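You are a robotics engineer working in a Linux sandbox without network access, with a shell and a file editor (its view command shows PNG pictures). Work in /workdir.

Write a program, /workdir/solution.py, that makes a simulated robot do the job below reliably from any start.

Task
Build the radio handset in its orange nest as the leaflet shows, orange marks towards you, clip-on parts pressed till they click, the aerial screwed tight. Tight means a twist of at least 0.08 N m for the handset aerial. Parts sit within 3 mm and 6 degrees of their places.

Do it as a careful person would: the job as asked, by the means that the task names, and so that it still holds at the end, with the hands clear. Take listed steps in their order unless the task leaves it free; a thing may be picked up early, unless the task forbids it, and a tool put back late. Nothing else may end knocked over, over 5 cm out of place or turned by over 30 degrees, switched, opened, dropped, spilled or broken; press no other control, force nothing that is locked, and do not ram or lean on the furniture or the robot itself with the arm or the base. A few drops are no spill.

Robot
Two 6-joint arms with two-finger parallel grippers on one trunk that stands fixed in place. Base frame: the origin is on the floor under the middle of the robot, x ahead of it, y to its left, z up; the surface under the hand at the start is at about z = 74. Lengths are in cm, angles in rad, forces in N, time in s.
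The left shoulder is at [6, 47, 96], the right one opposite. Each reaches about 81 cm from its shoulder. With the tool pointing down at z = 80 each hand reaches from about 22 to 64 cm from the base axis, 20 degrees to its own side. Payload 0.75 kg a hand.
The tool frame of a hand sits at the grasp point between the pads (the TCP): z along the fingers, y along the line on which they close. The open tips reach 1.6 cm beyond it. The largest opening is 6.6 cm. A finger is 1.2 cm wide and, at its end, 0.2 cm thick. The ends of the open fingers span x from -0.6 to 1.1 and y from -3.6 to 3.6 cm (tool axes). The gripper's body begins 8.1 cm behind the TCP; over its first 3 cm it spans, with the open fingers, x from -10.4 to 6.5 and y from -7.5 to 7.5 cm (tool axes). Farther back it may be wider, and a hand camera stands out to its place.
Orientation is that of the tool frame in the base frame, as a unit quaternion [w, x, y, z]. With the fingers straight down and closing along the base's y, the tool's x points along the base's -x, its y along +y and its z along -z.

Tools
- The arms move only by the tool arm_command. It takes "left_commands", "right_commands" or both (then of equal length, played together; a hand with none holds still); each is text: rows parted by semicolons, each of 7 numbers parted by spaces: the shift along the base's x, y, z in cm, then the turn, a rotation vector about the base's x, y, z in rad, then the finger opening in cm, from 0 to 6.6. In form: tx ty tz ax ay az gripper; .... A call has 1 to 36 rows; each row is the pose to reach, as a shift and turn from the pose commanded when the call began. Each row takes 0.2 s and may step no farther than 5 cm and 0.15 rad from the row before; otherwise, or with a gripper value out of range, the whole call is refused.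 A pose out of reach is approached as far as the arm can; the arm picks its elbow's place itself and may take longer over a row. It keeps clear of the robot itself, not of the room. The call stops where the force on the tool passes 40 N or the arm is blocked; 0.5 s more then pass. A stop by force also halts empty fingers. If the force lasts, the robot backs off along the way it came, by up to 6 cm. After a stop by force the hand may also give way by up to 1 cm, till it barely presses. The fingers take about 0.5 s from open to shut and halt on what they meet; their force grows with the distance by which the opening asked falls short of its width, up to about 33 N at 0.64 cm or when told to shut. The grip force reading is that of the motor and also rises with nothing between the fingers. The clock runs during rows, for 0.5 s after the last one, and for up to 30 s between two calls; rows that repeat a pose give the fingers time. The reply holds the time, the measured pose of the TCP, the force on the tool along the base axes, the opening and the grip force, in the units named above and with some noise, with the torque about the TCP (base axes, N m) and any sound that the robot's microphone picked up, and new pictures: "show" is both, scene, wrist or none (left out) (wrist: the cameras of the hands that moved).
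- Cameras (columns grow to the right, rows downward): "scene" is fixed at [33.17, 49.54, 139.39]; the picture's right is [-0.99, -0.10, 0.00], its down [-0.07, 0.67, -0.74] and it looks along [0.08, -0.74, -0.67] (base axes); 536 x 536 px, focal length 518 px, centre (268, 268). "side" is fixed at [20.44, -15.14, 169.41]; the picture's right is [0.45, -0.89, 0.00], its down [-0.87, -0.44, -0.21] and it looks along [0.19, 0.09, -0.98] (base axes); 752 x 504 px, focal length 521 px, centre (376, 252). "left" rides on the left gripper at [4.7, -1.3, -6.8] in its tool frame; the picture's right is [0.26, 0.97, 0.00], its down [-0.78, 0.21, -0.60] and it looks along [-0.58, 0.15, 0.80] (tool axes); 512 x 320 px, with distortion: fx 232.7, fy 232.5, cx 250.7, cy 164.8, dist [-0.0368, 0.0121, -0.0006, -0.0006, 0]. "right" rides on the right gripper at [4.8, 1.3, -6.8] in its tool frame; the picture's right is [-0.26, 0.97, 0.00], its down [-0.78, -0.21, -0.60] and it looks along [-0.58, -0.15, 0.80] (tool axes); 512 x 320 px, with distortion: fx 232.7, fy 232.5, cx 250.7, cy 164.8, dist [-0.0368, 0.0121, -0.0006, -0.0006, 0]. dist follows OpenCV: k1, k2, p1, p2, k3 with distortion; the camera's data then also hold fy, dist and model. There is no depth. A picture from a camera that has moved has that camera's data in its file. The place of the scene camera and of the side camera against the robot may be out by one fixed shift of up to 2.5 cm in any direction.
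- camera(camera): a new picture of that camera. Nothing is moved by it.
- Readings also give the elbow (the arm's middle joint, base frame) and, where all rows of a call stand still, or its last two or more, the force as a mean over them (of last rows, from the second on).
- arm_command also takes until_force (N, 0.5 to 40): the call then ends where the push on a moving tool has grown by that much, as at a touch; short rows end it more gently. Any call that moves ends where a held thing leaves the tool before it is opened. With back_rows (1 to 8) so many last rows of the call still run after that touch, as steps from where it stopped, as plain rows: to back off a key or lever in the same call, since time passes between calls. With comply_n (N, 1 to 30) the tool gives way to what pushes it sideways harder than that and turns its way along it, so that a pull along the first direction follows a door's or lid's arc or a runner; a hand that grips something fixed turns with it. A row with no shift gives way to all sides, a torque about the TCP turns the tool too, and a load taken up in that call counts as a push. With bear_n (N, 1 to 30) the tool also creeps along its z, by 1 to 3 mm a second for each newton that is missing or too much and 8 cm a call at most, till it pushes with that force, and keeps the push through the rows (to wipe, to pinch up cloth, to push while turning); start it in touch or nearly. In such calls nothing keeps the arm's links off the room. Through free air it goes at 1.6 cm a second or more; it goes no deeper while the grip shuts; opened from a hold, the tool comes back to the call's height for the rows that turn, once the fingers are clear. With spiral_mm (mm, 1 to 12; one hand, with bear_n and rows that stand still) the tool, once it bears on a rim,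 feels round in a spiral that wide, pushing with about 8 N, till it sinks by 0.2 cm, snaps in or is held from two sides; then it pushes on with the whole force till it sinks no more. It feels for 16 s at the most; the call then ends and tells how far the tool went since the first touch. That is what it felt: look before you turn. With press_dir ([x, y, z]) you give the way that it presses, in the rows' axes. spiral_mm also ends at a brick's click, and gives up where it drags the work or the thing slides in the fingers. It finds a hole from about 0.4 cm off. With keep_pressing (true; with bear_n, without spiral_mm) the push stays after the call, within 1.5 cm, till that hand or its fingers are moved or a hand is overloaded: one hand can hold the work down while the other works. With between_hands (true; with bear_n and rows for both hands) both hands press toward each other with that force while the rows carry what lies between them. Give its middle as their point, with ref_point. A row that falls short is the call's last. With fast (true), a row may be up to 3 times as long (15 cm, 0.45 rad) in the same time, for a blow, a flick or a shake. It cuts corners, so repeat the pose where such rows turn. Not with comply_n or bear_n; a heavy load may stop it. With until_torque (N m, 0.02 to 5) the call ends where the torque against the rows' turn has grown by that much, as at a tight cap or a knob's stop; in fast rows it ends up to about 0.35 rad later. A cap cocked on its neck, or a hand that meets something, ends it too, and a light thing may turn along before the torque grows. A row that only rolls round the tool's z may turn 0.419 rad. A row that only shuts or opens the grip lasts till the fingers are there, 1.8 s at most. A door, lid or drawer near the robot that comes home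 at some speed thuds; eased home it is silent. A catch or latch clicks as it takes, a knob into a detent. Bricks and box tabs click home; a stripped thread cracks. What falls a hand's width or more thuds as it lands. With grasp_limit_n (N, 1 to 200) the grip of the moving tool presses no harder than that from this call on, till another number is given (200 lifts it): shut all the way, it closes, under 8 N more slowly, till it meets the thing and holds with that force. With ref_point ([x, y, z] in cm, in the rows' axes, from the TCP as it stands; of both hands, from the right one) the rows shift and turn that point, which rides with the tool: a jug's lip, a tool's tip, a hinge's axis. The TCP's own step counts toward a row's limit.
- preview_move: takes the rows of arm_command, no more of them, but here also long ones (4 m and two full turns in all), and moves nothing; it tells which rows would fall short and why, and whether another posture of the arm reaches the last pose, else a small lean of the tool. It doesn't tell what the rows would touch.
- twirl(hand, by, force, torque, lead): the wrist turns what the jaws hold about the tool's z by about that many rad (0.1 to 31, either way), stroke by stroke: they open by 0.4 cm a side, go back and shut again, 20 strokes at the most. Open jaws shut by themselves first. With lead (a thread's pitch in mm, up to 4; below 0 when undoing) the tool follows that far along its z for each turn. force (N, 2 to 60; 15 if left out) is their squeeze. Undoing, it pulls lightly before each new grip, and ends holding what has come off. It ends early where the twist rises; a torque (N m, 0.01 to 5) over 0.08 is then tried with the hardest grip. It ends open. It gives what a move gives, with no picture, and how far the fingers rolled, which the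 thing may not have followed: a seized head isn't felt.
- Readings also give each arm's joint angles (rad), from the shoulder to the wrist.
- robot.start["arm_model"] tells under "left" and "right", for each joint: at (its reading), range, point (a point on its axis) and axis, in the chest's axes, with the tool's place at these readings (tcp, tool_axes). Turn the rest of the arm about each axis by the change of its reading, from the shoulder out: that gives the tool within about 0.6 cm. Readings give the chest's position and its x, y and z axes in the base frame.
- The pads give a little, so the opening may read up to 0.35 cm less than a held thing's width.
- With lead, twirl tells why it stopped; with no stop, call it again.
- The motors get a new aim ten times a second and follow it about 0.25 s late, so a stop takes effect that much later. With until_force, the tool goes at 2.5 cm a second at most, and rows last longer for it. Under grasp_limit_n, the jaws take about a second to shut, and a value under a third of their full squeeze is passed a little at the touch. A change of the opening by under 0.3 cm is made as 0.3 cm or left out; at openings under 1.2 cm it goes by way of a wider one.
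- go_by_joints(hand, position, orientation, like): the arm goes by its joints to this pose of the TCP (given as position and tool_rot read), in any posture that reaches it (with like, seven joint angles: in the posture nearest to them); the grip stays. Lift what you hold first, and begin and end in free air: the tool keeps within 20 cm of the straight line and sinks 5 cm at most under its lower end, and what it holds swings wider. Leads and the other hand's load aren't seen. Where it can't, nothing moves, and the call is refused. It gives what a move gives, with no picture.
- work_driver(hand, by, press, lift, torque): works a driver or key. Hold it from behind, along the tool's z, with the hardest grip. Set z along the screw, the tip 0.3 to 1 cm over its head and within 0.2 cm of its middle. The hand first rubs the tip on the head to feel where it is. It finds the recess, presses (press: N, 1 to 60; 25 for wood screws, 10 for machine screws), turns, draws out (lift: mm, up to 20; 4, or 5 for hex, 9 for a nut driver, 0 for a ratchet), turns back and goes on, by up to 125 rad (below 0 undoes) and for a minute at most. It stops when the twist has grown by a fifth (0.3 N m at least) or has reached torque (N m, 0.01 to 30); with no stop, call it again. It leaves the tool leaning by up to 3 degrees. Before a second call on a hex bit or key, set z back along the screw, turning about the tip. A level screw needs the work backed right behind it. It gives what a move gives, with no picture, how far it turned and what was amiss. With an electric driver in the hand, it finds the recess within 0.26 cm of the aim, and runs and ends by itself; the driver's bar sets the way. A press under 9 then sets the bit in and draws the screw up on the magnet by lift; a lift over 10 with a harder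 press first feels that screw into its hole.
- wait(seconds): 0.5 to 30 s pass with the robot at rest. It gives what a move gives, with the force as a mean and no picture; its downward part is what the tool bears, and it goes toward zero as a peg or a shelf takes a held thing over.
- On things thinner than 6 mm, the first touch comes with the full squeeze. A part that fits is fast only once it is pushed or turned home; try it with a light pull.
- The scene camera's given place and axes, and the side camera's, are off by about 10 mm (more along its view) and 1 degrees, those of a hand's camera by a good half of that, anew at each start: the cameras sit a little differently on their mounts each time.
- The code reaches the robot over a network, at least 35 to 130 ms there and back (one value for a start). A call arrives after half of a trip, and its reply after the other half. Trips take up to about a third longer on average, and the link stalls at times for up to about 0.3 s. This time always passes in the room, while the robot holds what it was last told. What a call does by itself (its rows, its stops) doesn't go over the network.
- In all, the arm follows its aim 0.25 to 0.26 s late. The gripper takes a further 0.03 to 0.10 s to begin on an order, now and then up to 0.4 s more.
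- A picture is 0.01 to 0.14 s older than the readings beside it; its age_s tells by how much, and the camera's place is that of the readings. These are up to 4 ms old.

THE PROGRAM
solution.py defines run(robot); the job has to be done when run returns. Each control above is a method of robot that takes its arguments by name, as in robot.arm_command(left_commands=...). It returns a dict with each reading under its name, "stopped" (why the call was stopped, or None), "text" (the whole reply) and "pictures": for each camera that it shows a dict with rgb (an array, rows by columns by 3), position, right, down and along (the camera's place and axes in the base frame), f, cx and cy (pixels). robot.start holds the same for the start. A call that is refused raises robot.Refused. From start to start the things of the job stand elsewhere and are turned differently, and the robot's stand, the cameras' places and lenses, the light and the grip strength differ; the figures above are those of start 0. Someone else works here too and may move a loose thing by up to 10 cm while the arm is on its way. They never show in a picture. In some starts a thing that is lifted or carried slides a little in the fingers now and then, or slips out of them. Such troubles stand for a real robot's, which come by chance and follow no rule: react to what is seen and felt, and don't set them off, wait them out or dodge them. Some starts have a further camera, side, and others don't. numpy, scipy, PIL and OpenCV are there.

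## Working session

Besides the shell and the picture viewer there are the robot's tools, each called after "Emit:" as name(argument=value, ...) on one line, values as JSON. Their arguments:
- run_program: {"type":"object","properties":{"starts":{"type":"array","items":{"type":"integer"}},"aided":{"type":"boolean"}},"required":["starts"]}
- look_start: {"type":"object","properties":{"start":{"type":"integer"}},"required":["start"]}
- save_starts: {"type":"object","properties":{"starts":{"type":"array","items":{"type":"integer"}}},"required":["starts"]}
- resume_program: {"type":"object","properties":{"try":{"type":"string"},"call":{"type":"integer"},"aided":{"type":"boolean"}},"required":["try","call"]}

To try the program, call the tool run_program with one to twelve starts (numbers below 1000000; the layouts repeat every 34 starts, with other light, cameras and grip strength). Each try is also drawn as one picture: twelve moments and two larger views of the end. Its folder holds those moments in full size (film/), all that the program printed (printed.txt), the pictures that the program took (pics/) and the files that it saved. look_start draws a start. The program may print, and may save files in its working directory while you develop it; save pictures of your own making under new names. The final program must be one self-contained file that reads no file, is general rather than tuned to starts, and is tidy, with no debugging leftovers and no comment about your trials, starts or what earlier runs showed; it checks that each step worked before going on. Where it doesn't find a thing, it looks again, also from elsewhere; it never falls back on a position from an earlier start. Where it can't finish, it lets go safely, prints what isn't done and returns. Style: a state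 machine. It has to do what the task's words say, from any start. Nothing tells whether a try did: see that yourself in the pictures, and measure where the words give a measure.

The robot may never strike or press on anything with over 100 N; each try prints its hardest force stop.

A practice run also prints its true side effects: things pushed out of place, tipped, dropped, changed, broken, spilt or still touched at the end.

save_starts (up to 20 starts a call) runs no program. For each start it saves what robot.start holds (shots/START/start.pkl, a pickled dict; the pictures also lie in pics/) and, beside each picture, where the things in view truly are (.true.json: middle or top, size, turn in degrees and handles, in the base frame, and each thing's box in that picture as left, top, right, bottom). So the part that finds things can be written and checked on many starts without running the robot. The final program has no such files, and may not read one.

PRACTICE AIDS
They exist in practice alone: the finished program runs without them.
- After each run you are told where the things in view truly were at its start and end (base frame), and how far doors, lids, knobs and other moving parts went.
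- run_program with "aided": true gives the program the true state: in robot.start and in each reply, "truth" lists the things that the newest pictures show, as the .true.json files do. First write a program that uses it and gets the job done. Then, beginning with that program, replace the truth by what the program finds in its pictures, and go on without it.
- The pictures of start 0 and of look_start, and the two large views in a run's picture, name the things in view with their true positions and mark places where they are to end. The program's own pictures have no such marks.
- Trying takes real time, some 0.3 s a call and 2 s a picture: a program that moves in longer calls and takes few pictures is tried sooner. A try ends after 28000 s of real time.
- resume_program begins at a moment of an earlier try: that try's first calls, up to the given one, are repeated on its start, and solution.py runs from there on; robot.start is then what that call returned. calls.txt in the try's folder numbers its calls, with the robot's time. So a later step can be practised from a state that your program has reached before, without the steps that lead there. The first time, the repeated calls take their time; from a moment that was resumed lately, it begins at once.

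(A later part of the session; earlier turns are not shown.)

```bash
cd /workdir; cat src/70_work.py
```

```text
# ---------------------------------------------------------------- taking parts up and fitting them


def note(*words):
    print(*words)


def bell(offset, spread):
    return np.exp(-0.5 * (offset / spread) ** 2) / spread


GRAB, DRAG = 0.15, 3.0


class Seeker:
    """Where to set a part down next, given where it has been blocked and how the arm tends to miss."""

    SPAN = np.linspace(-0.4, 0.4, 41)
    PLACES = np.stack(np.meshgrid(SPAN, SPAN), -1)

    def __init__(self, doubt):
        far = np.linalg.norm(self.PLACES, axis=-1)
        self.chances = bell(far, doubt) + 0.15 * bell(far, 2.5 * doubt)
        self.drift, self.wanted = np.zeros(2), np.zeros(2)

    def aim(self):
        self.wanted = self.PLACES.reshape(-1, 2)[cv2.GaussianBlur(self.chances, (0, 0), 2.2).argmax()]
        return self.wanted - self.drift

    def landed(self, place):
        self.drift += 0.5 * np.clip(place - self.wanted, -0.2, 0.2)

    def blocked(self, place):
        self.chances *= 1 - 0.85 * np.exp(-(np.linalg.norm(self.PLACES - place, axis=-1) / 0.08) ** 4)


class Worker(Looker):
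    """What the hands can do with a part."""

    def __init__(self, robot):
        super().__init__(robot)
        self.pad_gives = []

    def reach_for(self, hand, part, move):
        """Brings the open fingers round a part, with a last look on the way; gives the tool's goal."""
        view = hand.travel(part.pose @ move.reach @ shift(z=-STANDOFF), self.scene.relief(), move.opening, look=True)
        if self.see(view, part) < 0.35:
            part.doubted = True
            raise Setback(f'the {part.name} is not where it was')
        goal, relief = part.pose @ move.reach, self.scene.relief(without=[part])
        if not np.isfinite(hand.postures(goal[None])[1] + relief.crowding(goal[None], move.grasp.width, move.opening - 0.3, 0.0)):
            raise Setback(f'there is no room to take the {part.name} so')
        hand.glide(goal @ shift(z=-0.7), 1.2)
        hand.learn(goal @ shift(z=-0.7))
        hand.glide(goal, hand.SLOW)
        hand.settle(goal, 0.15, tries=2)
        return goal

    def take(self, hand, part, move):
        """Grips a part. The crystal's two long sides look alike; if the grip shows them swapped, it is let go again."""
        goal, grasp = self.reach_for(hand, part, move), move.grasp
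        note('   miss', hand.miss(goal).round(2))
        hand.grip(0.0, grasp.hold.squeeze)
        give = grasp.width - hand.arm.width
        note('   width', hand.arm.width, 'of', grasp.width, 'miss', hand.miss(goal).round(2), hand.arm.reply[hand.side + '_gripper_force'])
        missed = not -0.2 < give < min(0.45, 0.7 * grasp.width)
        swapped = (part.name == 'crystal' and grasp.width > 1 and not missed
                   and (hand.arm.width + np.median(self.pad_gives or 0.11) > 1.35) != (grasp.width > 1.35))
        if missed or swapped:
            hand.grip(move.opening)
            if swapped:
                part.local, part.ends_alike = part.local @ part.about_middle(ON_EDGE), True
            self.scene.put(part, self.scene.nest, part.pose, spreads(part.pose, np.eye(3), 0.04, 0.15))
            part.sure = self.see(hand.glide(hand.pose @ shift(z=-STANDOFF), look=True), part) > 0.4 and swapped
            if missed:
                raise Setback(f'the fingers did not close on the {part.name}')
            return False
        if part.name in ('case', 'battery', 'board'):
            self.pad_gives.append(give)
        pose = nudge(hand.pose, gap(hand.pose, goal) * [0, 1, 0, 1, 0, 1]) @ inverse(grasp.pose)
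        self.scene.put(part, hand, pose, np.zeros((6, 6)))
        hand.load, hand.held_width = part, hand.arm.width
        hand.may_have_slid(1.0)
        return True

    def lift(self, hand):
        self.see(hand.glide(raised(hand.pose, 1.5), look=True), hand.load)

    def tool_for(self, hand, target, like):
        """The tool pose, nearest to like, at which the load lies at the target."""
        part = hand.load
        return part.nearest(target, like @ part.local) @ inverse(part.local)

    def let_go(self, hand, play):
        hand.arm.lean = np.zeros(6)
        hand.arm.send([hand.arm.aim_for(hand.arm.joints, 0)])
        hand.grip(min(WIDEST, hand.arm.width + 0.2 + 2 * play))
        hand.load = None

    def put_down(self, hand, move):
        part = hand.load
        view = hand.travel(raised(self.tool_for(hand, move.target, move.drop), 1.5), self.scene.relief(), look=True)
        hand.may_have_slid(0.5)
        self.see(view, part)
        goal = self.tool_for(hand, move.target, move.drop)
        hand.glide(raised(goal, -0.15), hand.SLOW)
        note('   miss', hand.miss(goal).round(2))
        pose = part.pose
        self.let_go(hand, PLAY)
        self.scene.lay(part, pose)
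        part.sure = self.see(hand.glide(hand.pose @ shift(z=-STANDOFF), look=True), part) > 0.4 and not part.faint

    def put_aside(self, hand, grasp):
        """Lays the load down as it is held, where it is easiest to take on to its seat from."""
        part, relief = hand.load, self.scene.relief()
        held = Planner(part, [hand], 0.5, [Grasp(inverse(part.local), grasp.width, grasp.hold, 0.0)])
        steady = part.rests + (UPSIDE_DOWN,) * (part.name == 'crystal')
        for (rests, height), homes in product(((steady, 0.0), (steady, 0.3), (steady, 0.7), ([part.pose[:3, :3]], 1.2)), held.HOMES):
            moves = [move for stop in held.stops(relief, homes, rests, height) if np.isfinite((move := held.link(stop, stop)).cost)]
            if moves:
                break
        else:
            raise Setback(f'there is nowhere to lay the {part.name} down')
        onward = Planner(part, list(self.hands.values()))
        seat = onward.rate(self.scene.seat_of(part), relief, seat=True)
        self.put_down(hand, min(moves, key=lambda move: move.cost / 2 + min(onward.link(onward.rate(move.target, relief), seat).cost, 30)))

    def turn_over(self, hand, grasp):
        """The crystal's ends look alike, but only one clicks in: this one is taken out and laid down as the wrong one."""
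        part = hand.load
        part.local, part.ends_alike = part.local @ part.about_middle(UPSIDE_DOWN if part.pose[2, 2] > 0 else UPRIGHT), False
        hand.may_have_slid(1.5)
        self.see(hand.glide(raised(hand.pose, 2.5), look=True), part)
        self.put_aside(hand, grasp)

    def hover(self, hand, goal):
        """The lowest pose over the goal in which hand and load are well clear of all things."""
        return raised(goal, max(0, 1.1 - self.scene.relief().headroom(goal[None], hand.points(), 0.8)[0]))

    def vantage(self, hand, goal):
        """A pose near the goal from which the camera sees the load's host, and the load against a ground that is unlike it."""
        part, view = hand.load, hand.blank(hand.arm.width)
        host, across = self.scene.named[part.host], unit(goal[:3, 1] * [1, 1, 0])
        held = visible_edges(view, part.shape, view.sees(part)).points
        choices = []
        for x, y in ((0, 0), (0, 4), (0, -4), (0, 6), (0, -6), (3, 0), (-3, 0), (5, 0), (-5, 0)):
            pose = self.hover(hand, shift(*(y * across + x * np.cross(Z, across))) @ goal)
            camera = pose @ hand.calibration.mount
            back = inverse(camera)
            screens = [(body.shape, back @ (pose @ body.local if body is part else body.pose))
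                       for body in self.scene.others(view, host) if body is part or body.fitted]
            worth = min(len(visible_edges(view, host.shape, back @ host.pose, screens).index), 200)
            if part.name == 'button' and len(held):
                eye, points = apply(inverse(host.pose), camera[:3, 3]), apply(inverse(host.pose) @ pose @ part.local, held)
                worth -= 150 * host.shape.hides(eye, eye + 4 * (points - eye)).mean()
            choices.append((worth - 8 * np.linalg.norm((pose - goal)[:3, 3]) - 20 * hand.postures(pose[None], 0)[1][0], pose))
        return max(choices, key=lambda choice: choice[0])[1]

    def line_up(self, hand, move):
        """Looks at the load and its host, and brings the load to just over its seat."""
        part = hand.load

        def above():
            return raised(self.tool_for(hand, self.scene.seat_of(part) @ shift(x=part.slack / 2), move.drop), part.entry + 0.85)

        spot = self.vantage(hand, above())
        note('   vantage', (spot - above())[:3, 3].round(1))
        view = hand.travel(spot, self.scene.relief(), look=True)
        hand.may_have_slid(0.6)
        self.see(view, part)
        hover = self.hover(hand, above())
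        if np.linalg.norm((hover - hand.pose)[:2, 3]) > 1:
            over = line(hand.pose, hover, 12)
            top = max(self.hover(hand, pose)[2, 3] for pose in over)
            way = [over[0], *(raised(pose, top - pose[2, 3]) for pose in over), hover]
            self.see(hand.run(hand.joints_along(way), 1.5, look=True), part)
        height = hand.miss(above())[2]
        if height > 1:
            hand.glide(self.hover(hand, above()))
            view = hand.glide(above(), 0.8, look=height > 2.5)
            if view:
                self.see(view, part)
        return raised(above(), -part.entry - 0.85)

    def peck(self, hand, goal, seeker):
        """Sets the load down lightly at the most promising place; gives how far from its seat it rests."""
        part = hand.load
        foot = part.local[:3, 3]
        hand.land(shift(*seeker.aim()) @ raised(goal, part.entry - 0.15), 1.0)
        first = hand.miss(goal, foot)
        seeker.landed(first[:2])
        if first[2] > part.entry + 0.6 or np.linalg.norm(first[:2]) > 1.0:
            raise Setback(f'the {part.name} is held up well short of its seat')
        hand.press(foot, 10)
        note('   peck', seeker.wanted.round(2), first.round(2), hand.miss(goal, foot).round(2), hand.arm.force, hand.arm.clicked, hand.arm.width)
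        return hand.miss(goal, foot)

    def seek(self, hand, move):
        """Tries place after place till the load sinks in and, if it can be pressed hard enough, clicks."""
        part = hand.load
        foot = part.local[:3, 3]
        hand.arm.clicked = False
        for doubt, pecks in ((0.05, 7), (0.08, 14)):
            goal, seeker, highest = self.line_up(hand, move), Seeker(doubt), -np.inf
            if move.grasp.hold.squeeze < FULL_SQUEEZE:
                hand.grip(0.0)
            for _ in range(pecks):
                miss = self.peck(hand, goal, seeker)
                highest = max(highest, min(miss[2], part.entry + 0.3))
                sunk = miss[2] < max(0.75 * part.entry, highest - 0.2)
                if part.joint == 'loose' and sunk and (miss[2] < 0.12 or np.linalg.norm(miss[:2]) < 0.15):
                    return self.take_up_slack(hand, goal)
                if part.joint == 'thread' and sunk:
                    part.caught = True
                    return
                if part.joint == 'clip' and (sunk or hand.arm.clicked):
                    if self.clip(hand, goal, foot, (16, 22, 28, 33)) or hand.miss(goal, foot)[2] < (0.2 if part.faint else -0.08):
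                        return
                seeker.blocked(miss[:2])
        raise Setback(f'the {part.name} does not go in')

    def take_up_slack(self, hand, goal):
        """Slides a load that has slack in its pocket up to the wall at its seat."""
        part = hand.load
        if part.slack:
            hand.press(part.local[:3, 3], 7, -8 * part.pose[:3, 0])
            note('   slid', hand.miss(goal, part.local[:3, 3]).round(2), hand.arm.force)

    def clip(self, hand, goal, point, forces):
        """Presses ever harder till a click is heard."""
        for force in forces:
            if hand.arm.clicked or hand.miss(goal, point)[2] < -0.35:
                break
            hand.press(point, force)
            note('   press', force, hand.miss(goal, point).round(2), hand.arm.force, hand.arm.clicked)
        return hand.arm.clicked

    def sweep(self, hand, pose, axis):
        """The turns of the tool about the axis between which a stroke is to run, clockwise from above."""
        angles = np.linspace(-2, 2, 41)
        tools = np.array([spun(pose, angle, axis) for angle in angles])
        joints, cost = hand.postures(tools, 3)
        cost += 0.01 * np.abs(angles)
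        cost[np.abs(joints - np.unwrap(joints, axis=0) - (joints - np.unwrap(joints, axis=0))[20]).max(axis=1) > 1] = np.inf
        cost[np.isinf(self.scene.relief().crowding(tools, hand.arm.width, hand.arm.width + 0.9))] += 10
        low = high = 20
        while high - low < 14 and min(cost[low - 1], cost[high + 1]) < max(cost[20] + 1, 2 if high - low > 6 else 9):
            low, high = (low - 1, high) if cost[low - 1] <= cost[high + 1] else (low, high + 1)
        if high - low < 3:
            raise Setback(f'the {hand.side} hand has no room to turn')
        return angles[high], angles[low]

    def screw(self, hand):
        """Runs the load down stroke by stroke, and ends with short, firm ones; tells whether it was felt to be tight.

        A stroke balks where the twist stops it or has grown, or where the pads slide on the load.
        """
        part, arm = hand.load, hand.arm
        pose, foot = hand.pose, part.local[:3, 3]
        axis, width = apply(pose, foot), arm.width
        first, last = self.sweep(hand, pose, axis)
        note('   sweep', first, last)
        way = self.scene.named['case'].pose[:3, 0]
        start, firm, balks, trim, free = 0.0, False, 0, 0.15 * Z + GRAB * way, []
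        while part.turned < THREAD + 12:
            before = hand.pose
            arm.send([aim + arm.give(arm.joints, -DRAG * way) for aim in hand.orbit(pose, axis, start, last, 7.0)], 0.0, grasp_limit_n=25 if firm else 13,
                     until_torque=0.14 + 0.04 * balks * (part.turned < THREAD))
            went = -rotvec(hand.pose[:3, :3] @ before[:3, :3].T)[2]
            part.turned += went
            felt = np.r_[hand.miss(pose, foot), arm.reply[hand.side + '_ft_torque'][2]]
            change = felt - np.median(free[-5:], axis=0) if len(free) > 1 else np.zeros(4)
            balked = bool(arm.reply['stopped']) or np.linalg.norm(change[:3]) > 0.3 or change[3] > 0.09
            note('   stroke', round(went, 2), round(part.turned, 1), felt.round(2), change.round(2), 'firm' * int(firm), 'balked' * int(balked))
            balks = balks + 1 if balked and firm else 0
            if balks >= (2 if part.turned > THREAD + 0.8 else 4):
                return True
            if not (firm or balked) and went > 0.2:
                free.append(felt)
            firm = balked or part.turned + first - last > THREAD + 0.2
            again = min(first, last + 0.7) if firm else first
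            still, back = arm.aim_for(arm.joints, 0), hand.orbit(shift(*trim) @ pose, axis + trim, start - went, again)
            arm.send([still, still, *back, back[-1]], [0.0] + [width + 0.85] * (len(back) + 2))
            start, trim = again, np.clip(trim - 0.4 * (hand.miss(pose, foot) - GRAB * way), -0.4, [0.4, 0.4, 0.6])
            note('   back', hand.miss(pose, foot).round(2))
            hand.settle(shift(*GRAB * way) @ spun(pose, start, axis), 0.25, foot, tries=3)
            hand.grip(0.0, 25 if firm else 13)
            if abs(arm.width - width) > 0.2:
                raise Setback(f'the fingers lost the {part.name}')
        return False

    def leave(self, hand):
        """Lets go of the load where it is, and looks at it from a little higher."""
        part = hand.load
        pose = part.nearest(self.scene.seat_of(part), part.pose)
        spread = (0.005, 0.04) if hand.arm.clicked else (0.03, 0.15)
        self.let_go(hand, SEAT_PLAY)
        self.scene.put(part, self.scene.nest, pose, spreads(pose, np.eye(3), *spread))
        part.sure = False
        self.see(hand.glide(raised(hand.pose, 3.0), look=True), part)
        if hand.arm.lost:
            hand.arm.regain()
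        note('   seated off', self.scene.offset(part).round(2))

    def push(self, hand, part):
        """Presses the part down with the shut fingers till it clicks."""
        spot = {'cover': (-1.6, 0.4, COVER_TOP), 'board': (-1, -0.3, BOARD_TOP)}.get(part.name)
        place = apply(part.pose, spot) if spot else np.r_[part.middle[:2], apply(part.pose, part.shape.hull)[:, 2].max()]
        tools = np.array([frame(turn(yaw * Z) @ turn(tilt * Y) @ DOWN) for yaw in np.radians(np.arange(0, 360, 15))
                          for tilt in np.radians(np.arange(-40, 41, 8))])
        tips = np.c_[PAD_X - 0.45 * np.sign(tools[:, 2, 0]), 0 * tools[:, 2, 0], TIP + 0 * tools[:, 2, 0]]
        tools[:, :3, 3] = place - np.einsum('nij,nj->ni', tools[:, :3, :3], tips)
        joints, cost = hand.postures(tools, 6)
        cost += 3 * tools[:, 2, 0] ** 2 + 0.3 * np.abs(joints - hand.arm.joints).max(axis=1)
        cost += self.scene.relief(without=[part]).crowding(tools, 0, 0, 1.3)
        if np.isinf(cost.min()):
            raise Setback(f'there is no room to press on the {part.name}')
        goal, tip = tools[cost.argmin()], tips[cost.argmin()]
        note('   push', cost.min().round(1), np.degrees(np.arcsin(goal[2, 0])).round())
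        hand.travel(raised(goal, 2.0), self.scene.relief(), 0.0)
        hand.land(goal, 1.0)
        note('   landed', hand.miss(goal, tip).round(2))
        self.clip(hand, goal, tip, (14, 21, 27, 32, 35))
        hand.glide(raised(hand.pose, 2.0))

    def sits(self, part):
        """Whether a part that has just been let go is seen at its seat, at once or at a closer look."""
        views = []
        while True:
            offset = self.scene.offset(part)
            if self.last_share > 0.4 and np.linalg.norm(offset[:3]) < 0.07 and np.linalg.norm(offset[3:] * [1, 1, 0.5]) < 0.22:
                sighting = self.finder.compare([self.last_view, *views[:-1]], part, [part.pose])
                note('   sits', round(sighting.merit, 2), round(sighting.lead, 2), part.alike(sighting.pose, part.pose))
                if part.joint == 'thread' or sighting.lead > 0.08 or len(views) == 2:
                    return part.joint == 'thread' or sighting.lead < 0.08 or part.alike(sighting.pose, part.pose)
            if len(views) == 2:
                return False
            views.append(self.close_look(part, part.pose, views))
            self.see(views[-1], part)

    def missing(self, parts):
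        """Those of these fitted parts that cannot be seen at their seats."""
        views = []
        while parts and len(views) < 4:
            views.append(self.close_look(parts[0], parts[0].pose, views))
            shares = self.scene.take_in(views[-1])
            note('   review', ' '.join(f'{other.name}:{share:.2f}' for other, share in shares.items()))
            parts = [part for part in parts if shares.get(part, 0) < 0.3]
        return parts

    def set_down(self, hand):
        """As a last resort: lowers the load on to whatever is under it and lets go."""
        if hand.holding:
            part = hand.load
            with suppress(Setback):
                hand.glide(raised(hand.pose, -self.scene.relief().headroom(hand.pose[None], hand.points(), 0.1)[0]), 0.3)
            self.scene.lose(part)
            self.let_go(hand, PLAY)
            hand.glide(raised(hand.pose, 5.0))

    def come_free(self, hand, move):
        """After a setback: leaves the hand empty and clear of all things."""
        part = hand.load
        if part and part.caught:
            self.leave(hand)
            if self.last_share < 0.3:
                self.scene.lose(part)
        elif part and not hand.holding:
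            hand.load = None
            self.scene.lose(part)
        if self.scene.nest.known and self.scene.relief().headroom(hand.pose[None], hand.points(), 1.0)[0] < 3:
            hand.glide(raised(hand.pose, 3.0))
        if hand.arm.lost:
            hand.arm.regain()
        if hand.load:
            self.put_aside(hand, move.grasp)
            part.sure = False
```

```bash
cd /workdir; cat src/40_arm.py src/45_belief.py src/55_motion.py
```

```text
# ---------------------------------------------------------------- the arms

SIDES = {'left': 1, 'right': -1}
UPPER_ARM, FOREARM, HAND = np.array([5.955, 0, 30.0]), 30.0, 19.97
CRANK = np.arctan2(UPPER_ARM[0], UPPER_ARM[2])
LOWEST = np.array([-2.9, -1.7, CRANK + 0.27, -2.9, 0.25, -2.93])
HIGHEST = np.array([2.9, 1.2, 2.9, 2.9, 2.08, 2.93])
DOWN = np.diag([-1.0, 1.0, -1.0])
WIDEST = 6.6

# The joints are springs (N m per rad) that sag under the arm's weight and stick within a band (rad).
STIFFNESS = np.array([90.0, 225.0, 215.0, 48.0, 78.0, 20.0])
SAG_BY_TOOL = np.array([0, 0.15, 0.10, 0.35, 0.35, 0]) * 1e-3
SAG_BY_WRIST = np.array([0, 0.26, 0.23, 0, 0, 0]) * 1e-3
BAND = np.array([4.3, 2.5, 8.0, 1.5, 1.5, 3.5]) * 1e-3
BAND_BY_SAG = np.array([0, 0.5, 0, 0, 0, 0])


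class Setback(Exception):
    """A step did not work out; the message says how."""


def strain(joints):
    """What speaks against postures; without bound where they cannot be taken."""
    room = np.minimum(joints - LOWEST, HIGHEST - joints)
    cost = (np.maximum(0, 1 - room / [0.2, 0.2, 0.25, 0.3, 0.25, 0.25]) ** 2) @ [1, 2, 4, 2, 3, 1] + 0.15 * joints[..., 3] ** 2
    return np.where((room > 0).all(axis=-1), cost, np.inf)


def spins(axis, angles):
    """Rotations about the y (1) or z (2) axis."""
    out = np.zeros(np.shape(angles) + (3, 3))
    a, b = (axis + 1) % 3, (axis + 2) % 3
    out[..., axis, axis] = 1
    out[..., a, a] = out[..., b, b] = np.cos(angles)
    out[..., b, a] = np.sin(angles)
    out[..., a, b] = -out[..., b, a]
    return out


class Linkage:
    """The geometry of one arm: waist, shoulder, elbow, forearm roll, wrist pitch, wrist roll."""

    def __init__(self, side, chest):
        self.shoulder = np.asarray(chest, float) + [6.0, 47.0 * SIDES[side], 0]
        self.signs = np.where([1, 0, 0, 1, 0, 1], -SIDES[side], 1)

    def chain(self, joints):
        """The tool's pose, and a point on and the direction of each joint's axis."""
        rotation, place, points, axes = np.eye(3), self.shoulder + 0 * joints[..., :3], [], []
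        links = (0 * Z, UPPER_ARM, 0 * Z, FOREARM * Z, 0 * Z, HAND * Z)
        for axis, sign, angle, link in zip((2, 1, 1, 2, 1, 2), self.signs, np.transpose(joints), links):
            rotation = rotation @ spins(axis, sign * angle)
            points.append(place)
            axes.append(sign * rotation[..., axis])
            place = place + rotation @ link
        return frame(rotation, place), np.array(points), np.array(axes)

    def tool(self, joints):
        return self.chain(joints)[0]

    def jacobian(self, joints, point=None):
        """How the tool turns, and how a point on it shifts, for each joint (base axes)."""
        tool, points, axes = self.chain(joints)
        return np.c_[axes, np.cross(axes, (tool[:3, 3] if point is None else point) - points)].T

    def solve(self, poses):
        """Joint angles for one tool pose or many; out of reach, the elbow comes out straight."""
        wrist = poses[..., :3, 3] - HAND * poses[..., :3, 2] - self.shoulder
        upper = np.linalg.norm(UPPER_ARM)
        bend = np.arccos(np.clip(((wrist ** 2).sum(axis=-1) - upper ** 2 - FOREARM ** 2) / (2 * upper * FOREARM), -1, 1))
        waist = np.arctan2(wrist[..., 1], wrist[..., 0])
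        lean = (np.arctan2(np.hypot(wrist[..., 0], wrist[..., 1]), wrist[..., 2])
                - np.arctan2(FOREARM * np.sin(bend), upper + FOREARM * np.cos(bend)))
        rest = np.swapaxes(spins(2, waist) @ spins(1, lean + bend), -1, -2) @ poses[..., :3, :3]
        return self.signs * np.stack([waist, lean - CRANK, bend + CRANK, np.arctan2(rest[..., 1, 2], rest[..., 0, 2]),
                                      np.arccos(np.clip(rest[..., 2, 2], -1, 1)),
                                      np.arctan2(rest[..., 2, 1], -rest[..., 2, 0])], -1)

    def sag(self, joints):
        tool, points, axes = self.chain(joints)
        return (SAG_BY_TOOL * np.cross(tool[:3, 3] - points, axes)[:, 2]
                + SAG_BY_WRIST * np.cross(points[4] - points, axes)[:, 2])


class Arm:
    """Moves one arm in the joint angles that its motors read, making up for sag and friction."""

    def __init__(self, robot, side):
        self.robot, self.side = robot, side
        self.linkage = Linkage(side, robot.start['chest position'])
        self.bias, self.lean = np.zeros(6), np.zeros(6)
        self.aim, self.opening = None, WIDEST
        self.clicked, self.popped, self.lost = False, False, True
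        self.read(robot.start)

    def read(self, reply):
        self.reply = reply
        joints = np.delete(reply[self.side + '_joint angles'], 2)
        missing = reply[self.side + '_position'] - self.linkage.tool(joints)[:3, 3]
        self.joints = joints + np.linalg.pinv(self.linkage.jacobian(joints)[3:]) @ missing
        self.width = reply[self.side + '_width']
        self.force = np.array(reply.get(self.side + '_mean force', reply[self.side + '_wrist_force']), float)
        self.clicked |= any(word in str(reply.get('heard')) for word in ('snap', 'click'))
        self.popped |= 'pop' in str(reply.get('heard'))

    def regain(self):
        """Makes the commanded pose known again; for free air only."""
        aim = np.clip(self.joints - self.linkage.sag(self.joints), LOWEST - 0.1, HIGHEST + 0.1)
        pose = self.linkage.tool(aim)
        self.aim, self.bias, self.lean = aim, np.zeros(6), np.zeros(6)
        with suppress(self.robot.Refused):
            self.read(self.robot.go_by_joints(hand=self.side, position=pose[:3, 3].tolist(), like=np.insert(aim, 2, 0).tolist(),
                                              orientation=np.roll(Rotation.from_matrix(pose[:3, :3]).as_quat(), 1).tolist()))
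            self.lost = False

    def aim_for(self, joints, lean):
        sag = self.linkage.sag(joints)
        return joints - sag - self.bias + lean * (BAND + BAND_BY_SAG * np.abs(sag))

    def send(self, aims, openings=None, **options):
        """Commands these joint angles, a row each, or more rows where the step is too long for one."""
        rows, before = [], self.aim
        for aim, opening in zip(aims, np.broadcast_to(self.opening if openings is None else openings, len(aims))):
            step = np.linalg.norm(gap(self.linkage.tool(before), self.linkage.tool(aim)).reshape(2, 3), axis=1)
            count = int(max(step / [0.145, 4.8])) + 1
            rows += [(before + (aim - before) * k / count, opening) for k in range(1, count + 1)]
            before = aim
        while rows:
            now, rows = rows[:36], rows[36:]
            origin = self.linkage.tool(self.aim)
            poses = [self.linkage.tool(aim) for aim, _ in now]
            text = ';'.join(' '.join(f'{number:.5f}' for number in (*(pose - origin)[:3, 3],
                                                                    *rotvec(pose[:3, :3] @ origin[:3, :3].T), opening))
                            for pose, (_, opening) in zip(poses, now))
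            self.read(self.robot.arm_command(**{self.side + '_commands': text}, **({} if rows else options)))
            self.aim, self.opening = now[-1]
            if self.reply['stopped']:
                self.aim, self.lost = self.aim_for(self.joints, 0), True
                if 'until_torque' in options and 'torque' in self.reply['stopped']:
                    return
                raise Setback(f'the {self.side} arm was stopped: {self.reply["stopped"]}')

    def follow(self, path, openings=None, **options):
        """Goes through these joint angles, leaning on each joint the way that it has to go."""
        aims, before = [], self.joints
        for joints in path:
            self.lean = np.clip(self.lean + (joints - before) / 0.001, -1, 1)
            aims.append(self.aim_for(joints, self.lean))
            before = joints
        self.send(aims, openings, **options)

    def give(self, joints, force, point=None, torque=(0, 0, 0)):
        """By how much the joints yield when the tool pushes with this force at a point."""
        return self.linkage.jacobian(joints, point).T @ np.r_[torque, np.asarray(force) / 100] / STIFFNESS
# ---------------------------------------------------------------- what is known, and how well


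class Calibration:
    """What an arm's readings miss: joint offsets, flex under its weight, play that changes as it moves, the gripper's seat."""

    PLAY = np.array([3.0, 3.0, 3.0, 5.0, 5.0, 5.0]) * 1e-3
    SPREADS = np.r_[[0.03] * 6, [1.0] * 6, PLAY, [0.006] * 3, [0.1] * 3]

    def __init__(self, linkage, mount):
        self.linkage, self.mount = linkage, mount
        self.values = np.zeros(24)
        self.seen_from = None

    def correct(self, step):
        self.values = self.values + step

    def error(self, joints):
        offsets, flex, play, _ = self.values.reshape(4, 6)
        return offsets + flex * self.linkage.sag(joints) + play

    def tool(self, joints):
        return nudge(self.linkage.tool(joints + self.error(joints)), self.values[18:])

    def joints_for(self, tools, near=None):
        """The readings at which the tool truly takes one pose, or roughly many poses like those near these readings."""
        joints = self.linkage.solve(tools @ inverse(nudge(np.eye(4), self.values[18:])))
        return joints - self.error(joints - self.error(joints) if near is None else near)

    def sensitivity(self, joints, pose):
        """How a thing that rides with the tool is nudged by each of the values."""
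        by_joints = np.kron(np.eye(2), pose[:3, :3].T) @ self.linkage.jacobian(joints + self.error(joints), pose[:3, 3])
        return np.c_[by_joints, by_joints * self.linkage.sag(joints), by_joints, carried(inverse(self.tool(joints)) @ pose)]


class Belief:
    """A Kalman filter over the arms' calibrations and the poses of the nest and the parts."""

    FLOOR = np.diag(np.square([0.002] * 3 + [0.015] * 3))

    def __init__(self):
        self.cov, self.slots = np.zeros((0, 0)), {}

    def reset(self, member, cov):
        """From now on the member is known this well, and apart from all else."""
        if member not in self.slots:
            self.slots[member] = slice(len(self.cov), len(self.cov) + len(cov))
            self.cov = np.pad(self.cov, (0, len(cov)))
        slot = self.slots[member]
        self.cov[slot], self.cov[:, slot] = 0, 0
        self.cov[slot, slot] = cov

    def loosen(self, member, cov):
        self.cov[self.slots[member], self.slots[member]] += cov

    def drift(self, calibration, joints):
        """Forgets as much of an arm's play as its way from the last picture to these readings calls for."""
        if calibration.seen_from is not None:
            way = np.abs(joints - calibration.seen_from)
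            kept = np.exp(-(way.max() / 0.6) ** 1.5 - 0.04 * np.tanh(way / 0.003))
            index = self.slots[calibration].start + np.arange(12, 18)
            calibration.values[12:18] *= kept
            self.cov[index] *= kept[:, None]
            self.cov[:, index] *= kept
            self.cov[index, index] += (1 - kept ** 2) * calibration.PLAY ** 2
        calibration.seen_from = joints

    def sensitivity(self, view, body):
        """How the body's pose against the camera is nudged by each unknown."""
        out = np.zeros((6, len(self.cov)))
        out[:, self.slots[body]] = np.eye(6)
        if body.carrier is not view.hand:
            out[:, self.slots[view.hand.calibration]] = -view.hand.calibration.sensitivity(view.joints, body.pose)
            if body.carrier:
                out[:, self.slots[body.carrier]] = carried(body.local)
        return out

    def spread(self, view, body):
        """The covariance of the body's pose against the camera."""
        sensitivity = self.sensitivity(view, body)
        return sensitivity @ self.cov @ sensitivity.T + self.FLOOR

    def hand_spread(self, view, pose):
        """The covariance, against the camera, that the arm alone gives to a fixed thing seen at this pose."""
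        sensitivity, slot = view.hand.calibration.sensitivity(view.joints, view.pose @ pose), self.slots[view.hand.calibration]
        return sensitivity @ self.cov[slot, slot] @ sensitivity.T

    def absorb(self, view, body, match):
        """Takes in a match that was made with the present spread as its prior."""
        sensitivity, firm = self.sensitivity(view, body), np.linalg.inv(self.spread(view, body))
        gain = self.cov @ sensitivity.T @ firm
        before = view.sees(body)
        wanted = sensitivity @ gain @ gap(before, match.pose)
        self.correct(gain @ gap(before, match.pose))
        self.correct(gain @ (wanted - gap(before, view.sees(body))))
        self.cov -= gain @ (np.linalg.inv(firm) - np.linalg.inv(firm + match.information)) @ gain.T
        self.cov = (self.cov + self.cov.T) / 2

    def correct(self, step):
        for member, slot in self.slots.items():
            member.correct(step[slot])
# ---------------------------------------------------------------- moving a hand


class HandView(View):
    """A picture from a hand's camera."""

    def __init__(self, picture, hand, width):
        super().__init__(picture)
        self.hand, self.joints, self.width = hand, hand.arm.joints, width
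        block_fingers(self, hand.calibration.mount, self.width)

    @property
    def pose(self):
        return self.hand.calibration.tool(self.joints) @ self.hand.calibration.mount

    def sees(self, body):
        """The body's pose in the camera's axes, as far as it is known."""
        return inverse(self.pose) @ body.pose


def line(start, goal, count):
    step = np.r_[rotvec(goal[:3, :3] @ start[:3, :3].T), (goal - start)[:3, 3]]
    return [frame(turn(k * step[:3]) @ start[:3, :3], start[:3, 3] + k * step[3:]) for k in np.linspace(0, 1, count)]


class Hand:
    """An arm with its gripper and camera, moved in true poses."""

    FAST, SLOW, TURN = 4.2, 0.5, 0.135

    def __init__(self, robot, side, belief):
        self.robot, self.side, self.belief = robot, side, belief
        self.arm = Arm(robot, side)
        view = View(robot.start['pictures'][side])
        mount, _ = find_mount(view, inverse(self.arm.linkage.tool(self.arm.joints)) @ view.told, self.arm.width)
        self.calibration = Calibration(self.arm.linkage, mount)
        belief.reset(self.calibration, np.diag(Calibration.SPREADS ** 2))
        self.load, self.held_width, self.trunk = None, 0.0, 17.6
        self.parking = frame(turn(-0.6 * SIDES[side] * Z) @ DOWN, (30, 43 * SIDES[side], 101))

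    @property
    def pose(self):
        return self.calibration.tool(self.arm.joints)

    def joints_for(self, tool):
        return np.clip(self.calibration.joints_for(tool), LOWEST - 0.05, HIGHEST + 0.05)

    def postures(self, tools, stiffness=2):
        """The readings at many tool poses and what speaks against each; stiffness weighs a stretched elbow."""
        joints = self.calibration.joints_for(tools, self.arm.joints)
        cost = strain(joints) + stiffness * np.maximum(0, 1.15 - joints[:, 2]) ** 2
        near = np.isfinite(cost) & (tools[:, 0, 3] < self.trunk + 20)
        cost[near] += np.where(self.meets_trunk(joints[near]), np.inf, 0)
        return joints, cost

    def meets_trunk(self, joints):
        corners = placed(self.arm.linkage.tool(joints), CORNERS)
        return ((corners[..., 0] < self.trunk) & (corners[..., 2] < 87.5)).any(axis=1)

    def joints_along(self, tools):
        path = np.unwrap([self.calibration.joints_for(tool) for tool in tools], axis=0)
        return np.clip(path, LOWEST - 0.05, HIGHEST + 0.05)

    def run(self, path, stride, opening=None, look=False):
        """Goes along a dense path of joint angles, easing in and out, at most stride a row."""
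        tools = [self.arm.linkage.tool(joints) for joints in path]
        steps = np.array([gap(a, b) for a, b in zip(tools, tools[1:])]).reshape(-1, 2, 3)
        lengths = np.maximum((np.linalg.norm(steps, axis=2) / [self.TURN, stride]).max(axis=1),
                             np.abs(np.diff(path, axis=0)).max(axis=1) / 0.16)
        marks = np.r_[0, np.cumsum(lengths)]
        speeds, ramp = np.ones(1), 1.5 + stride / 2
        while speeds.sum() < marks[-1] or speeds.max() * ramp > len(speeds) + 1:
            counts = np.arange(1, len(speeds) + 2)
            speeds = np.minimum(1, np.minimum(counts, counts[::-1]) / ramp)
        places = np.cumsum(speeds) * marks[-1] / speeds.sum()
        rows = np.array([np.interp(places, marks, angles) for angles in np.transpose(path)]).T
        if look:
            self.arm.follow([*rows, rows[-1]], opening, show='wrist')
        else:
            self.arm.follow(rows, opening)
        if self.load and not self.holding:
            raise Setback(f'the {self.load.name} has left the fingers')
        return self.view(self.arm.reply) if look else None

    @property
    def holding(self):
        return self.load is not None and self.arm.width > max(0.5 * self.held_width, self.held_width - 0.9)

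    def may_have_slid(self, amount):
        pads = apply(inverse(self.load.local), [PAD_X, 0, 1])
        self.belief.loosen(self.load, amount ** 2 * spreads(self.load.local, np.eye(3), (0.015, 0.035, 0.015), (0.15, 0.03, 0.12), pads))

    def view(self, reply):
        self.belief.drift(self.calibration, self.arm.joints)
        return HandView(reply['pictures'][self.side], self, self.arm.width)

    def swing(self, joints, look=False):
        """Goes straight by the joints; for free air only."""
        self.arm.bias /= 2
        return self.run(np.linspace(self.arm.joints, joints, 20), self.FAST, look=look)

    def glide(self, goal, stride=2.0, opening=None, look=False):
        """Goes in a straight line."""
        return self.run(self.joints_along(line(self.pose, goal, 8)), stride, opening, look)

    def points(self, opening=None):
        """Points on the gripper and its load, in the tool's axes."""
        groups = list(gripper_points(*np.sort([self.arm.width, opening or self.arm.width]).round(1)))
        return np.vstack(groups + ([apply(self.load.local, self.load.shape.table[::5, :3])] if self.load else []))

    def travel(self, goal, relief, opening=None, look=False):
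        """Goes up, over all things and down to the goal."""
        start, points = self.pose, self.points(opening)
        for rise in (0, 1.5, 3, 5, 7, 9, 12, 15):
            top = max(start[2, 3], goal[2, 3]) + rise
            up, down = (self.joints_along(line(pose, raised(pose, top - pose[2, 3]), 6)) for pose in (start, goal))
            over = np.linspace(up[-1], down[-1], 30)
            tools = np.array([self.calibration.tool(joints) for joints in over])
            if relief.headroom(tools, points, 1.5).min() > 1.5 and not self.meets_trunk(over[1:-1]).any():
                break
        self.arm.bias /= 2
        return self.run(np.vstack([up, over, down[::-1]]), self.FAST, opening, look)

    def miss(self, goal, point=(PAD_X, 0, TIP)):
        """How far a point of the tool is from where the goal wants it."""
        return apply(self.pose, point) - apply(goal, point)

    def learn(self, goal):
        """Makes up, from now on, for some of what the arm has missed a goal in free air by."""
        self.arm.bias = self.arm.bias + 0.4 * (self.arm.joints - self.joints_for(goal))

    def settle(self, goal, tolerance, point=(PAD_X, 0, TIP), tries=5):
        for _ in range(tries):
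            miss = self.miss(goal, point)
            if np.linalg.norm(miss * [1, 1, 0.5]) < tolerance:
                break
            self.arm.follow([self.joints_for(goal)])
            self.learn(goal)

    def land(self, goal, height):
        """Comes straight down on the goal from this height over it."""
        above = raised(goal, height)
        lift = raised(self.pose, above[2, 3] - self.pose[2, 3])
        way = [lift] * 2 if lift[2, 3] > self.pose[2, 3] + 0.3 else []
        way += [above] * 2 + [raised(goal, height * share) for share in (0.6, 0.3, 0.1, 0)]
        self.arm.follow(self.joints_along(way))

    def press(self, point, force, sideways=0 * X):
        """Pushes a point of the tool down, and perhaps sideways, with about these forces."""
        arm, joints = self.arm, self.arm.joints
        point = apply(arm.linkage.tool(joints), point)
        lean = np.clip(np.linalg.pinv(arm.linkage.jacobian(joints, point))[:, 3:] @ sideways / 0.03, -1, 1)
        aim = arm.aim_for(joints, lean) + arm.give(joints, sideways - force * Z, point)
        arm.send([arm.aim + (aim - arm.aim) * share for share in (0.5, 1, 1)])

    def orbit(self, pose, axis, start, end, push=0.0):
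        """The aims that take the tool round an upright axis, from one turn of the pose to another, pushing down."""
        angles = np.linspace(start, end, int(abs(end - start) / 0.13) + 2)
        path = self.joints_along([spun(pose, angle, axis) for angle in angles])
        return [self.arm.aim_for(joints, 0.6 * np.clip((joints - before) / 0.002, -1, 1)) + self.arm.give(joints, -push * Z)
                for before, joints in zip(path, path[1:])]

    def blank(self, width):
        """A view that only tells what the fingers hide when they are so far apart."""
        return HandView(self.robot.start['pictures'][self.side], self, width)

    def grip(self, opening, squeeze=FULL_SQUEEZE):
        self.arm.send([self.arm.aim], opening, grasp_limit_n=squeeze)

    def aimed(self, eyes, targets, azimuths):
        """The tool poses from which the camera sees the targets just beyond the fingertips, with these azimuths upwards."""
        along = unit(np.subtract(targets, eyes))
        right = unit(np.cross(along, spins(2, azimuths)[..., 0]))
        return frame(np.stack([right, np.cross(along, right), along], -1) @ turn(-0.2 * X), eyes) @ inverse(self.calibration.mount)

    def viewpoints(self, targets, distance, relief):
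        """Tool poses that can be taken to see one of the targets from this far, and what speaks against each."""
        compass = np.arange(8) * np.pi / 4
        ways = [Z] + [unit(Z + lean * turn(bearing * Z) @ X) for lean in (0.35, 0.85) for bearing in compass]
        targets, ways, azimuths = map(np.array, zip(*product(targets, ways, compass)))
        tools = self.aimed(targets + distance * ways, targets, azimuths)
        joints, costs = self.postures(tools, 1)
        keep = (costs < 4) & (tools[:, 2, 2] < -0.5)
        keep[keep] = relief.headroom(tools[keep], np.vstack(gripper_points(WIDEST, WIDEST))[::2], 2.0) > 2.0
        return tools[keep], costs[keep] + 0.25 * np.abs(joints[keep] - self.arm.joints).max(axis=1)
```

```bash
cd /workdir; cat src/50_plan.py src/75_order.py
```

```text
# ---------------------------------------------------------------- planning grasps

PLAY, SEAT_PLAY, STANDOFF = 0.5, 0.3, 3.8
SKEWS = np.radians([0, -12, 12, -25, 25])
# For fingertips, fingers and body: the margin kept sideways, and the least and an ample height over things.
CLEARANCES = ((0.06, 0.1, 0.3), (0.35, 0.3, 1.0), (0.9, 0.6, 4.0))


@dataclass
class Grasp:
    """The tool's pose in a part's axes, the width between the pads, and what speaks against it."""
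    pose: np.ndarray
    width: float
    hold: Hold
    cost: float


@cache
def grasps_of(part):
    """Ways to hold a part; most of those that its symmetry makes of them are left out."""
    grasps = []
    for hold in part.holds:
        spans, found = np.array(hold.spans), []
        width, middle = np.ptp(spans[hold.axis]), spans.mean(axis=1)
        spans[hold.axis] = middle[hold.axis]
        face = lattice(*spans, 0.1)
        area = np.prod(np.delete(np.ptp(spans, axis=1), hold.axis)) / len(face)
        sides, arc = ((1, -1), 360 / part.symmetry) if hold.axis == 2 or part.symmetry == 1 else ((1,), 360)
        for side, angle, point, depth in product(sides, np.radians(np.arange(0, arc, 7.5)), hold.points, (-0.2, 0.0, 0.2, 0.45, 0.8)):
            across = side * np.eye(3)[hold.axis]
            forward = turn(angle * across) @ np.eye(3)[hold.axis - 1]
            rotation = np.c_[np.cross(across, forward), across, forward]
            pose = frame(rotation, point - rotation @ [PAD_X, 0, TIP - depth])
            x, _, z = apply(inverse(pose), face).T
            covered = area * ((z < TIP) & (z > 0) & (np.abs(x - PAD_X) < 0.5 + 0.25 * (TIP - z))).sum()
            if covered > 0.22:
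                cost = hold.cost + 0.5 / covered + 0.12 * (point[0] - part.shape.centre[0]) ** 2
                found += [Grasp(spun(pose, yaw, middle), width, hold, cost) for yaw in hold.yaws]
        gripper = placed(np.array([grasp.pose for grasp in found]), np.vstack(gripper_points(width + 0.1, width + 2 * PLAY)))
        grasps += [grasp for grasp, touches in zip(found, part.shape.holds(gripper, grow=0.02).any(axis=1)) if not touches]
    return grasps


class Relief:
    """How high things stand over the table. Round the bench, leaflets and other kits are taken to rise, except up to where a part lies."""

    CELL, CORNER, CELLS = 0.125, np.array([12.0, -62.0]), np.array([640, 992])

    def __init__(self, nest, things, clearings):
        self.nest, self.level = nest, nest[2]
        self.xs, self.ys = ((self.CORNER[k] + self.CELL * np.arange(self.CELLS[k])).astype(np.float32) for k in (0, 1))
        x, y = self.xs[:, None] - np.float32(nest[0]), self.ys - np.float32(nest[1])
        ground = np.maximum(np.clip(2 * (x - 15), 0, 27), np.clip(np.abs(y) - 34.5, 0, 9))
        for place, radius in clearings:
            if place[0] + radius > nest[0] + 15 or abs(place[1] - nest[1]) + radius > 34.5:
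                away = np.hypot(np.maximum(0, self.xs[:, None] - np.float32(place[0])), self.ys - np.float32(place[1]))
                ground = np.minimum(ground, 2 * np.maximum(0, away - np.float32(radius)))
        self.heights, self.grown = ground + np.float32(self.level), {}
        for shape, pose in things:
            for corners in shape.corners:
                corners = apply(pose, corners)
                cells = self.cells(corners)
                low, high = cells.min(axis=0), cells.max(axis=0) + 1
                window = self.heights[low[0]:high[0], low[1]:high[1]]
                outline = cv2.convexHull((cells - low)[:, ::-1].astype(np.int32))
                np.maximum(window, cv2.fillConvexPoly(np.zeros_like(window), outline, float(corners[:, 2].max())), out=window)

    def cells(self, points):
        return np.clip(((points[..., :2] - self.CORNER) / self.CELL).astype(int), 0, self.CELLS - 1)

    def height(self, points, margin):
        """How high the highest thing within the margin of each point stands."""
        if margin not in self.grown:
            size = 2 * int(np.ceil(margin / self.CELL)) + 1
            self.grown[margin] = cv2.dilate(self.heights, cv2.getStructuringElement(cv2.MORPH_ELLIPSE, (size, size)))
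        cells = self.cells(points)
        return self.grown[margin][cells[..., 0], cells[..., 1]]

    def headroom(self, poses, points, margin):
        """For each pose, the least height of the points over all that lies within the margin of them."""
        points = placed(poses, points)
        return (points[..., 2] - self.height(points, margin)).min(axis=1)

    def crowding(self, tools, width, opening, slack=1.0, standoff=0.0):
        """What speaks against tool poses for want of room, also so far before them; without bound where there is none."""
        cost = np.zeros(len(tools))
        for points, (margin, least, ample) in zip(gripper_points(round(width, 1), round(opening, 1)), CLEARANCES):
            left = np.isfinite(cost)
            room = self.headroom(tools[left], points, margin * slack)
            if ample > 1 and standoff:
                room = np.minimum(room, self.headroom(tools[left] @ shift(z=-standoff), points, margin * slack))
            cost[left] += np.where(room > least * slack, 3 * np.maximum(0, 1 - room / ample) ** 2, np.inf)
        return cost

    @cached_property
    def space(self):
        """How far each place on the bench is from its edge and from the nearest thing."""
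        free = (self.heights < self.level + 0.1) & (self.xs[:, None] > self.nest[0] - 20.5) & (self.ys > self.nest[1] - 28)
        return self.CELL * cv2.distanceTransform(free.astype(np.uint8), cv2.DIST_L2, 5)


@dataclass
class Rating:
    """For a part at a pose, and for each hand and grasp: the cost of holding it so, the tool's pose and its opening."""
    pose: np.ndarray
    costs: np.ndarray
    tools: np.ndarray
    openings: np.ndarray


@dataclass
class Move:
    """One hand takes a part up with the tool at reach (the part's axes), and to the target with the tool at drop."""
    side: str
    grasp: Grasp
    reach: np.ndarray
    opening: float
    target: np.ndarray
    drop: np.ndarray
    cost: float


class Planner:
    """Finds the cheapest chain of grasps that takes a part to its seat, by way of free places on the table if need be."""

    REGRASP = 7.0
    # Where parts are best laid down, and where else: x from the nest, y from the robot.
    HOMES = (((-13, 0), (-13, 16), (-13, -16)), ((-2, 22), (-2, -20), (-13, 28), (-13, -26)))

    def __init__(self, part, hands, slack=1.0, grasps=None):
        self.part, self.hands, self.slack, self.grasps = part, hands, slack, grasps or grasps_of(part)
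        self.poses = np.array([grasp.pose for grasp in self.grasps])
        self.widths = np.array([grasp.width for grasp in self.grasps])
        self.costs = np.array([grasp.cost for grasp in self.grasps])
        self.firm = np.array([grasp.hold.firm for grasp in self.grasps])

    def rate(self, pose, relief, seat=False, skews=(0.0,)):
        """With skews, the fingers may also meet the part askew and turn it as they close."""
        turns = self.part.turns()
        tools = (pose @ turns)[:, None] @ self.poses
        pads = tools[..., :3, :3] @ [PAD_X, 0, TIP - 0.5] + tools[..., :3, 3]
        tools = np.concatenate([frame(turn(skew * Z)) @ tools for skew in skews])
        tools[..., :3, 3] = np.tile(pads, (len(skews), 1, 1)) - tools[..., :3, :3] @ [PAD_X, 0, TIP - 0.5]
        skew = np.abs(np.repeat(skews, len(turns)))[:, None] + 0 * self.widths
        spans = self.widths / np.cos(skew) + 1.6 * np.tan(skew)
        possible = (np.abs(tools[..., 2, 1]) < 0.15) & (tools[..., 2, 2] < -0.5) & (spans < WIDEST - 0.6)
        possible &= self.firm | (not seat)
        openings = np.minimum(spans + 2 * (SEAT_PLAY if seat else PLAY * (0.5 + 0.5 * self.slack)), WIDEST)
        these = tools[possible]
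        tilt = np.arcsin(these[:, 2, 0])
        joints, cost = map(np.array, zip(*(hand.postures(these, 6 if seat else 2) for hand in self.hands)))
        if self.part.caught:
            cost += 3 * np.abs(tilt) / np.maximum(np.sin(joints[..., 4]), 0.1)
        cost += np.where(tilt < 0, 4.0 if seat else 2.5, 2.0) * tilt ** 2 + 12 * skew[possible]
        for tool in self.part.mishaps:
            cost += 3 * (np.einsum('nij,ij->n', these[:, :3, :3], tool[:3, :3]) > 2.93) * (np.linalg.norm((these - tool)[:, :3, 3], axis=1) < 5)
        sizes = np.c_[np.broadcast_to(self.widths, possible.shape)[possible], openings[possible]]
        for size in np.unique(sizes, axis=0):
            left = (sizes == size).all(axis=1) & np.isfinite(cost).any(axis=0)
            cost[:, left] += relief.crowding(these[left], *size, self.slack, 0 if seat else STANDOFF)
        costs = np.full((len(cost), *possible.shape), np.inf)
        costs[:, possible] = cost
        if self.part.caught:
            costs = sum(np.minimum(np.roll(costs, k, axis=1), np.inf if abs(k) < 2 else 15) for k in range(-3, 4)) / 7
        best = costs.argmin(axis=1), np.arange(len(self.grasps))
        return Rating(pose, costs.min(axis=1), tools[best], openings[best])

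    def ease(self, pose, relief):
        """The least cost of taking the part up from this pose."""
        return (self.rate(pose, relief, skews=SKEWS).costs + self.costs).min()

    def stops(self, relief, homes, rests, height=0.0):
        """Ratings of the poses in which the part could be laid down, on the free places nearest to some homes."""
        part, poses = self.part, []
        places = relief.nest + lattice((-19, 12), (-26, 32), (0, 0), 1.0)
        block = lattice(*np.c_[part.shape.hull.min(axis=0), part.shape.hull.max(axis=0)], 1.5)
        ways = [np.hypot(places[:, 0] - max(relief.nest[0] + x, 31), places[:, 1] - y) for x, y in homes]
        for rest in rests:
            for yaw in np.radians(range(0, 360 // part.symmetry if abs(rest[2, 2]) > 0.99 else 360, 15)):
                pose = part.resting(turn(yaw * Z) @ rest, height * Z)
                footprint = np.unique(apply(pose, block).round(1) * [1, 1, 0], axis=0)
                room = relief.space[tuple(relief.cells(places[:, None] + footprint).T)].min(axis=0)
                cost = np.where(room > 0.8, 4 * np.maximum(0, 2.8 - room), np.inf) + 10 * np.maximum(0, 28.5 - places[:, 0] - footprint[:, 0].min())
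                poses += [shift(*places[k]) @ pose for k in {(cost + way).argmin() for way in ways} if np.isfinite(cost[k])]
        return [self.rate(pose, relief) for pose in poses]

    def link(self, source, target):
        costs = source.costs + target.costs + self.costs
        hand, index = best = np.unravel_index(costs.argmin(), costs.shape)
        return Move(self.hands[hand].side, self.grasps[index], inverse(source.pose) @ source.tools[best], source.openings[best],
                    target.pose, target.tools[best], costs[best])

    def chain(self, source, relief, seat, later=None):
        """The moves, or none where there is no way; given a later relief, the part is to wait on the table till then."""
        last = self.rate(seat, later or relief, seat=True)
        chains = [] if later else [[self.link(self.rate(source, relief), last)]]
        if chains and chains[0][0].cost < self.REGRASP + 4:
            return chains[0]
        first = self.rate(source, relief, skews=SKEWS)
        if not np.isfinite(first.costs.min() + last.costs.min()):
            return []
        stops = []
        for homes in self.HOMES:
            stops += self.stops(relief, homes, self.part.rests[:2])
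            heads, tails = [self.link(first, stop) for stop in stops], [self.link(stop, last) for stop in stops]
            chains += zip(heads, tails)
            if min(map(self.price, chains), default=np.inf) > 2 * self.REGRASP + 8:
                cheapest = [np.argsort([move.cost for move in moves])[:40] for moves in (heads, tails)]
                chains += [(heads[a], self.link(stops[a], stops[b]), tails[b]) for a, b in product(*cheapest)]
            if min(map(self.price, chains), default=np.inf) < first.costs.min() + last.costs.min() + 2 * self.REGRASP + 8:
                break
        best = min(chains, key=self.price, default=[])
        return list(best) if np.isfinite(self.price(best)) else []

    def price(self, chain):
        return sum(move.cost for move in chain) + self.REGRASP * (len(chain) - 1) if chain else np.inf
# ---------------------------------------------------------------- what to move next


class Foreman:
    """Chooses the next move: that of the part that is due, unless another has to be shifted first."""

    def __init__(self, scene, hands):
        self.scene, self.hands = scene, list(hands.values())
        self.outlooks = {}

    def loose(self):
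        return [part for part in self.scene.parts if not part.fitted]

    def relief_for(self, part):
        """How things will stand when the part is due, but for the loose ones."""
        index = self.scene.parts.index(part)
        return self.scene.relief(without=self.scene.parts[index:], fitted=self.scene.parts[:index])

    def chain(self, part, slack):
        """The moves that take the due part to its seat, or any other there by way of a free place on the table."""
        scene, later = self.scene, None if part is self.loose()[0] else self.relief_for(part)
        return Planner(part, self.hands, slack).chain(part.pose, scene.relief(without=[part]), scene.seat_of(part), later)

    def gets_shut_in(self, part):
        """Whether the part can be taken up now, but hardly once the handset has grown."""
        if np.linalg.norm(part.middle - self.scene.nest.middle) > 20:
            return False
        planner, (place, later) = Planner(part, self.hands), self.outlooks.get(part, (np.zeros(3), 0))
        if np.linalg.norm(place - part.middle) > 0.7:
            _, later = self.outlooks[part] = part.middle, planner.ease(part.pose, self.relief_for(part))
        return later > 12 and planner.ease(part.pose, self.scene.relief(without=self.loose())) < min(later - 6, 30)

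    def in_the_way(self, part, slack):
        """The loose parts that make it hard to take this one up or to fit it, the worst first."""
        planner, seat = Planner(part, self.hands, slack), self.scene.seat_of(part)

        def hardship(*gone):
            relief = self.scene.relief(without=[part, *gone])
            return min(planner.ease(part.pose, relief), 50) + min(planner.rate(seat, relief, seat=True).costs.min(), 50)

        def distance(other):
            return min(np.linalg.norm(apply(other.pose, other.shape.table[::8, :3]) - place, axis=1).min() for place in (part.middle, seat[:3, 3]))

        near = sorted((other for other in self.loose() if other is not part and other.known and distance(other) < 13), key=distance)
        now, best = hardship(), hardship(*near)
        if best > now - planner.REGRASP:
            return []
        return sorted(near, key=lambda other: min(hardship(other), now - 1) + 0.01 * distance(other) - 0.5 * (hardship(*(set(near) - {other})) > best + 1))

    def moves_for(self, part, spared):
        """The part and its moves, or one that is in its way and the moves of that; None if there is no way."""
        for slack in (1.0, 0.3, 0.05):
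            chain = self.chain(part, slack)
            if not chain or sum(move.cost for move in chain) > 16:
                for other in self.in_the_way(part, slack)[:3]:
                    if other not in spared and (moves := self.chain(other, slack)):
                        return other, moves
            if chain:
                return part, chain
        return None

    def next_moves(self, spared=()):
        """A part, and the moves that take it to its seat, if there is a way; the spared parts are not shifted before they are due."""
        due, *later = self.loose()
        if due.caught:
            planner = Planner(due, self.hands, 0.5)
            seat = planner.rate(due.pose, self.scene.relief(without=[due]), seat=True)
            return due, [move for move in [planner.link(seat, seat)] if np.isfinite(move.cost)]
        urgent = [part for part in later if part.known and part not in spared and self.gets_shut_in(part)]
        for part in (*urgent, due):
            if found := self.moves_for(part, spared):
                return found
        return due, []
```

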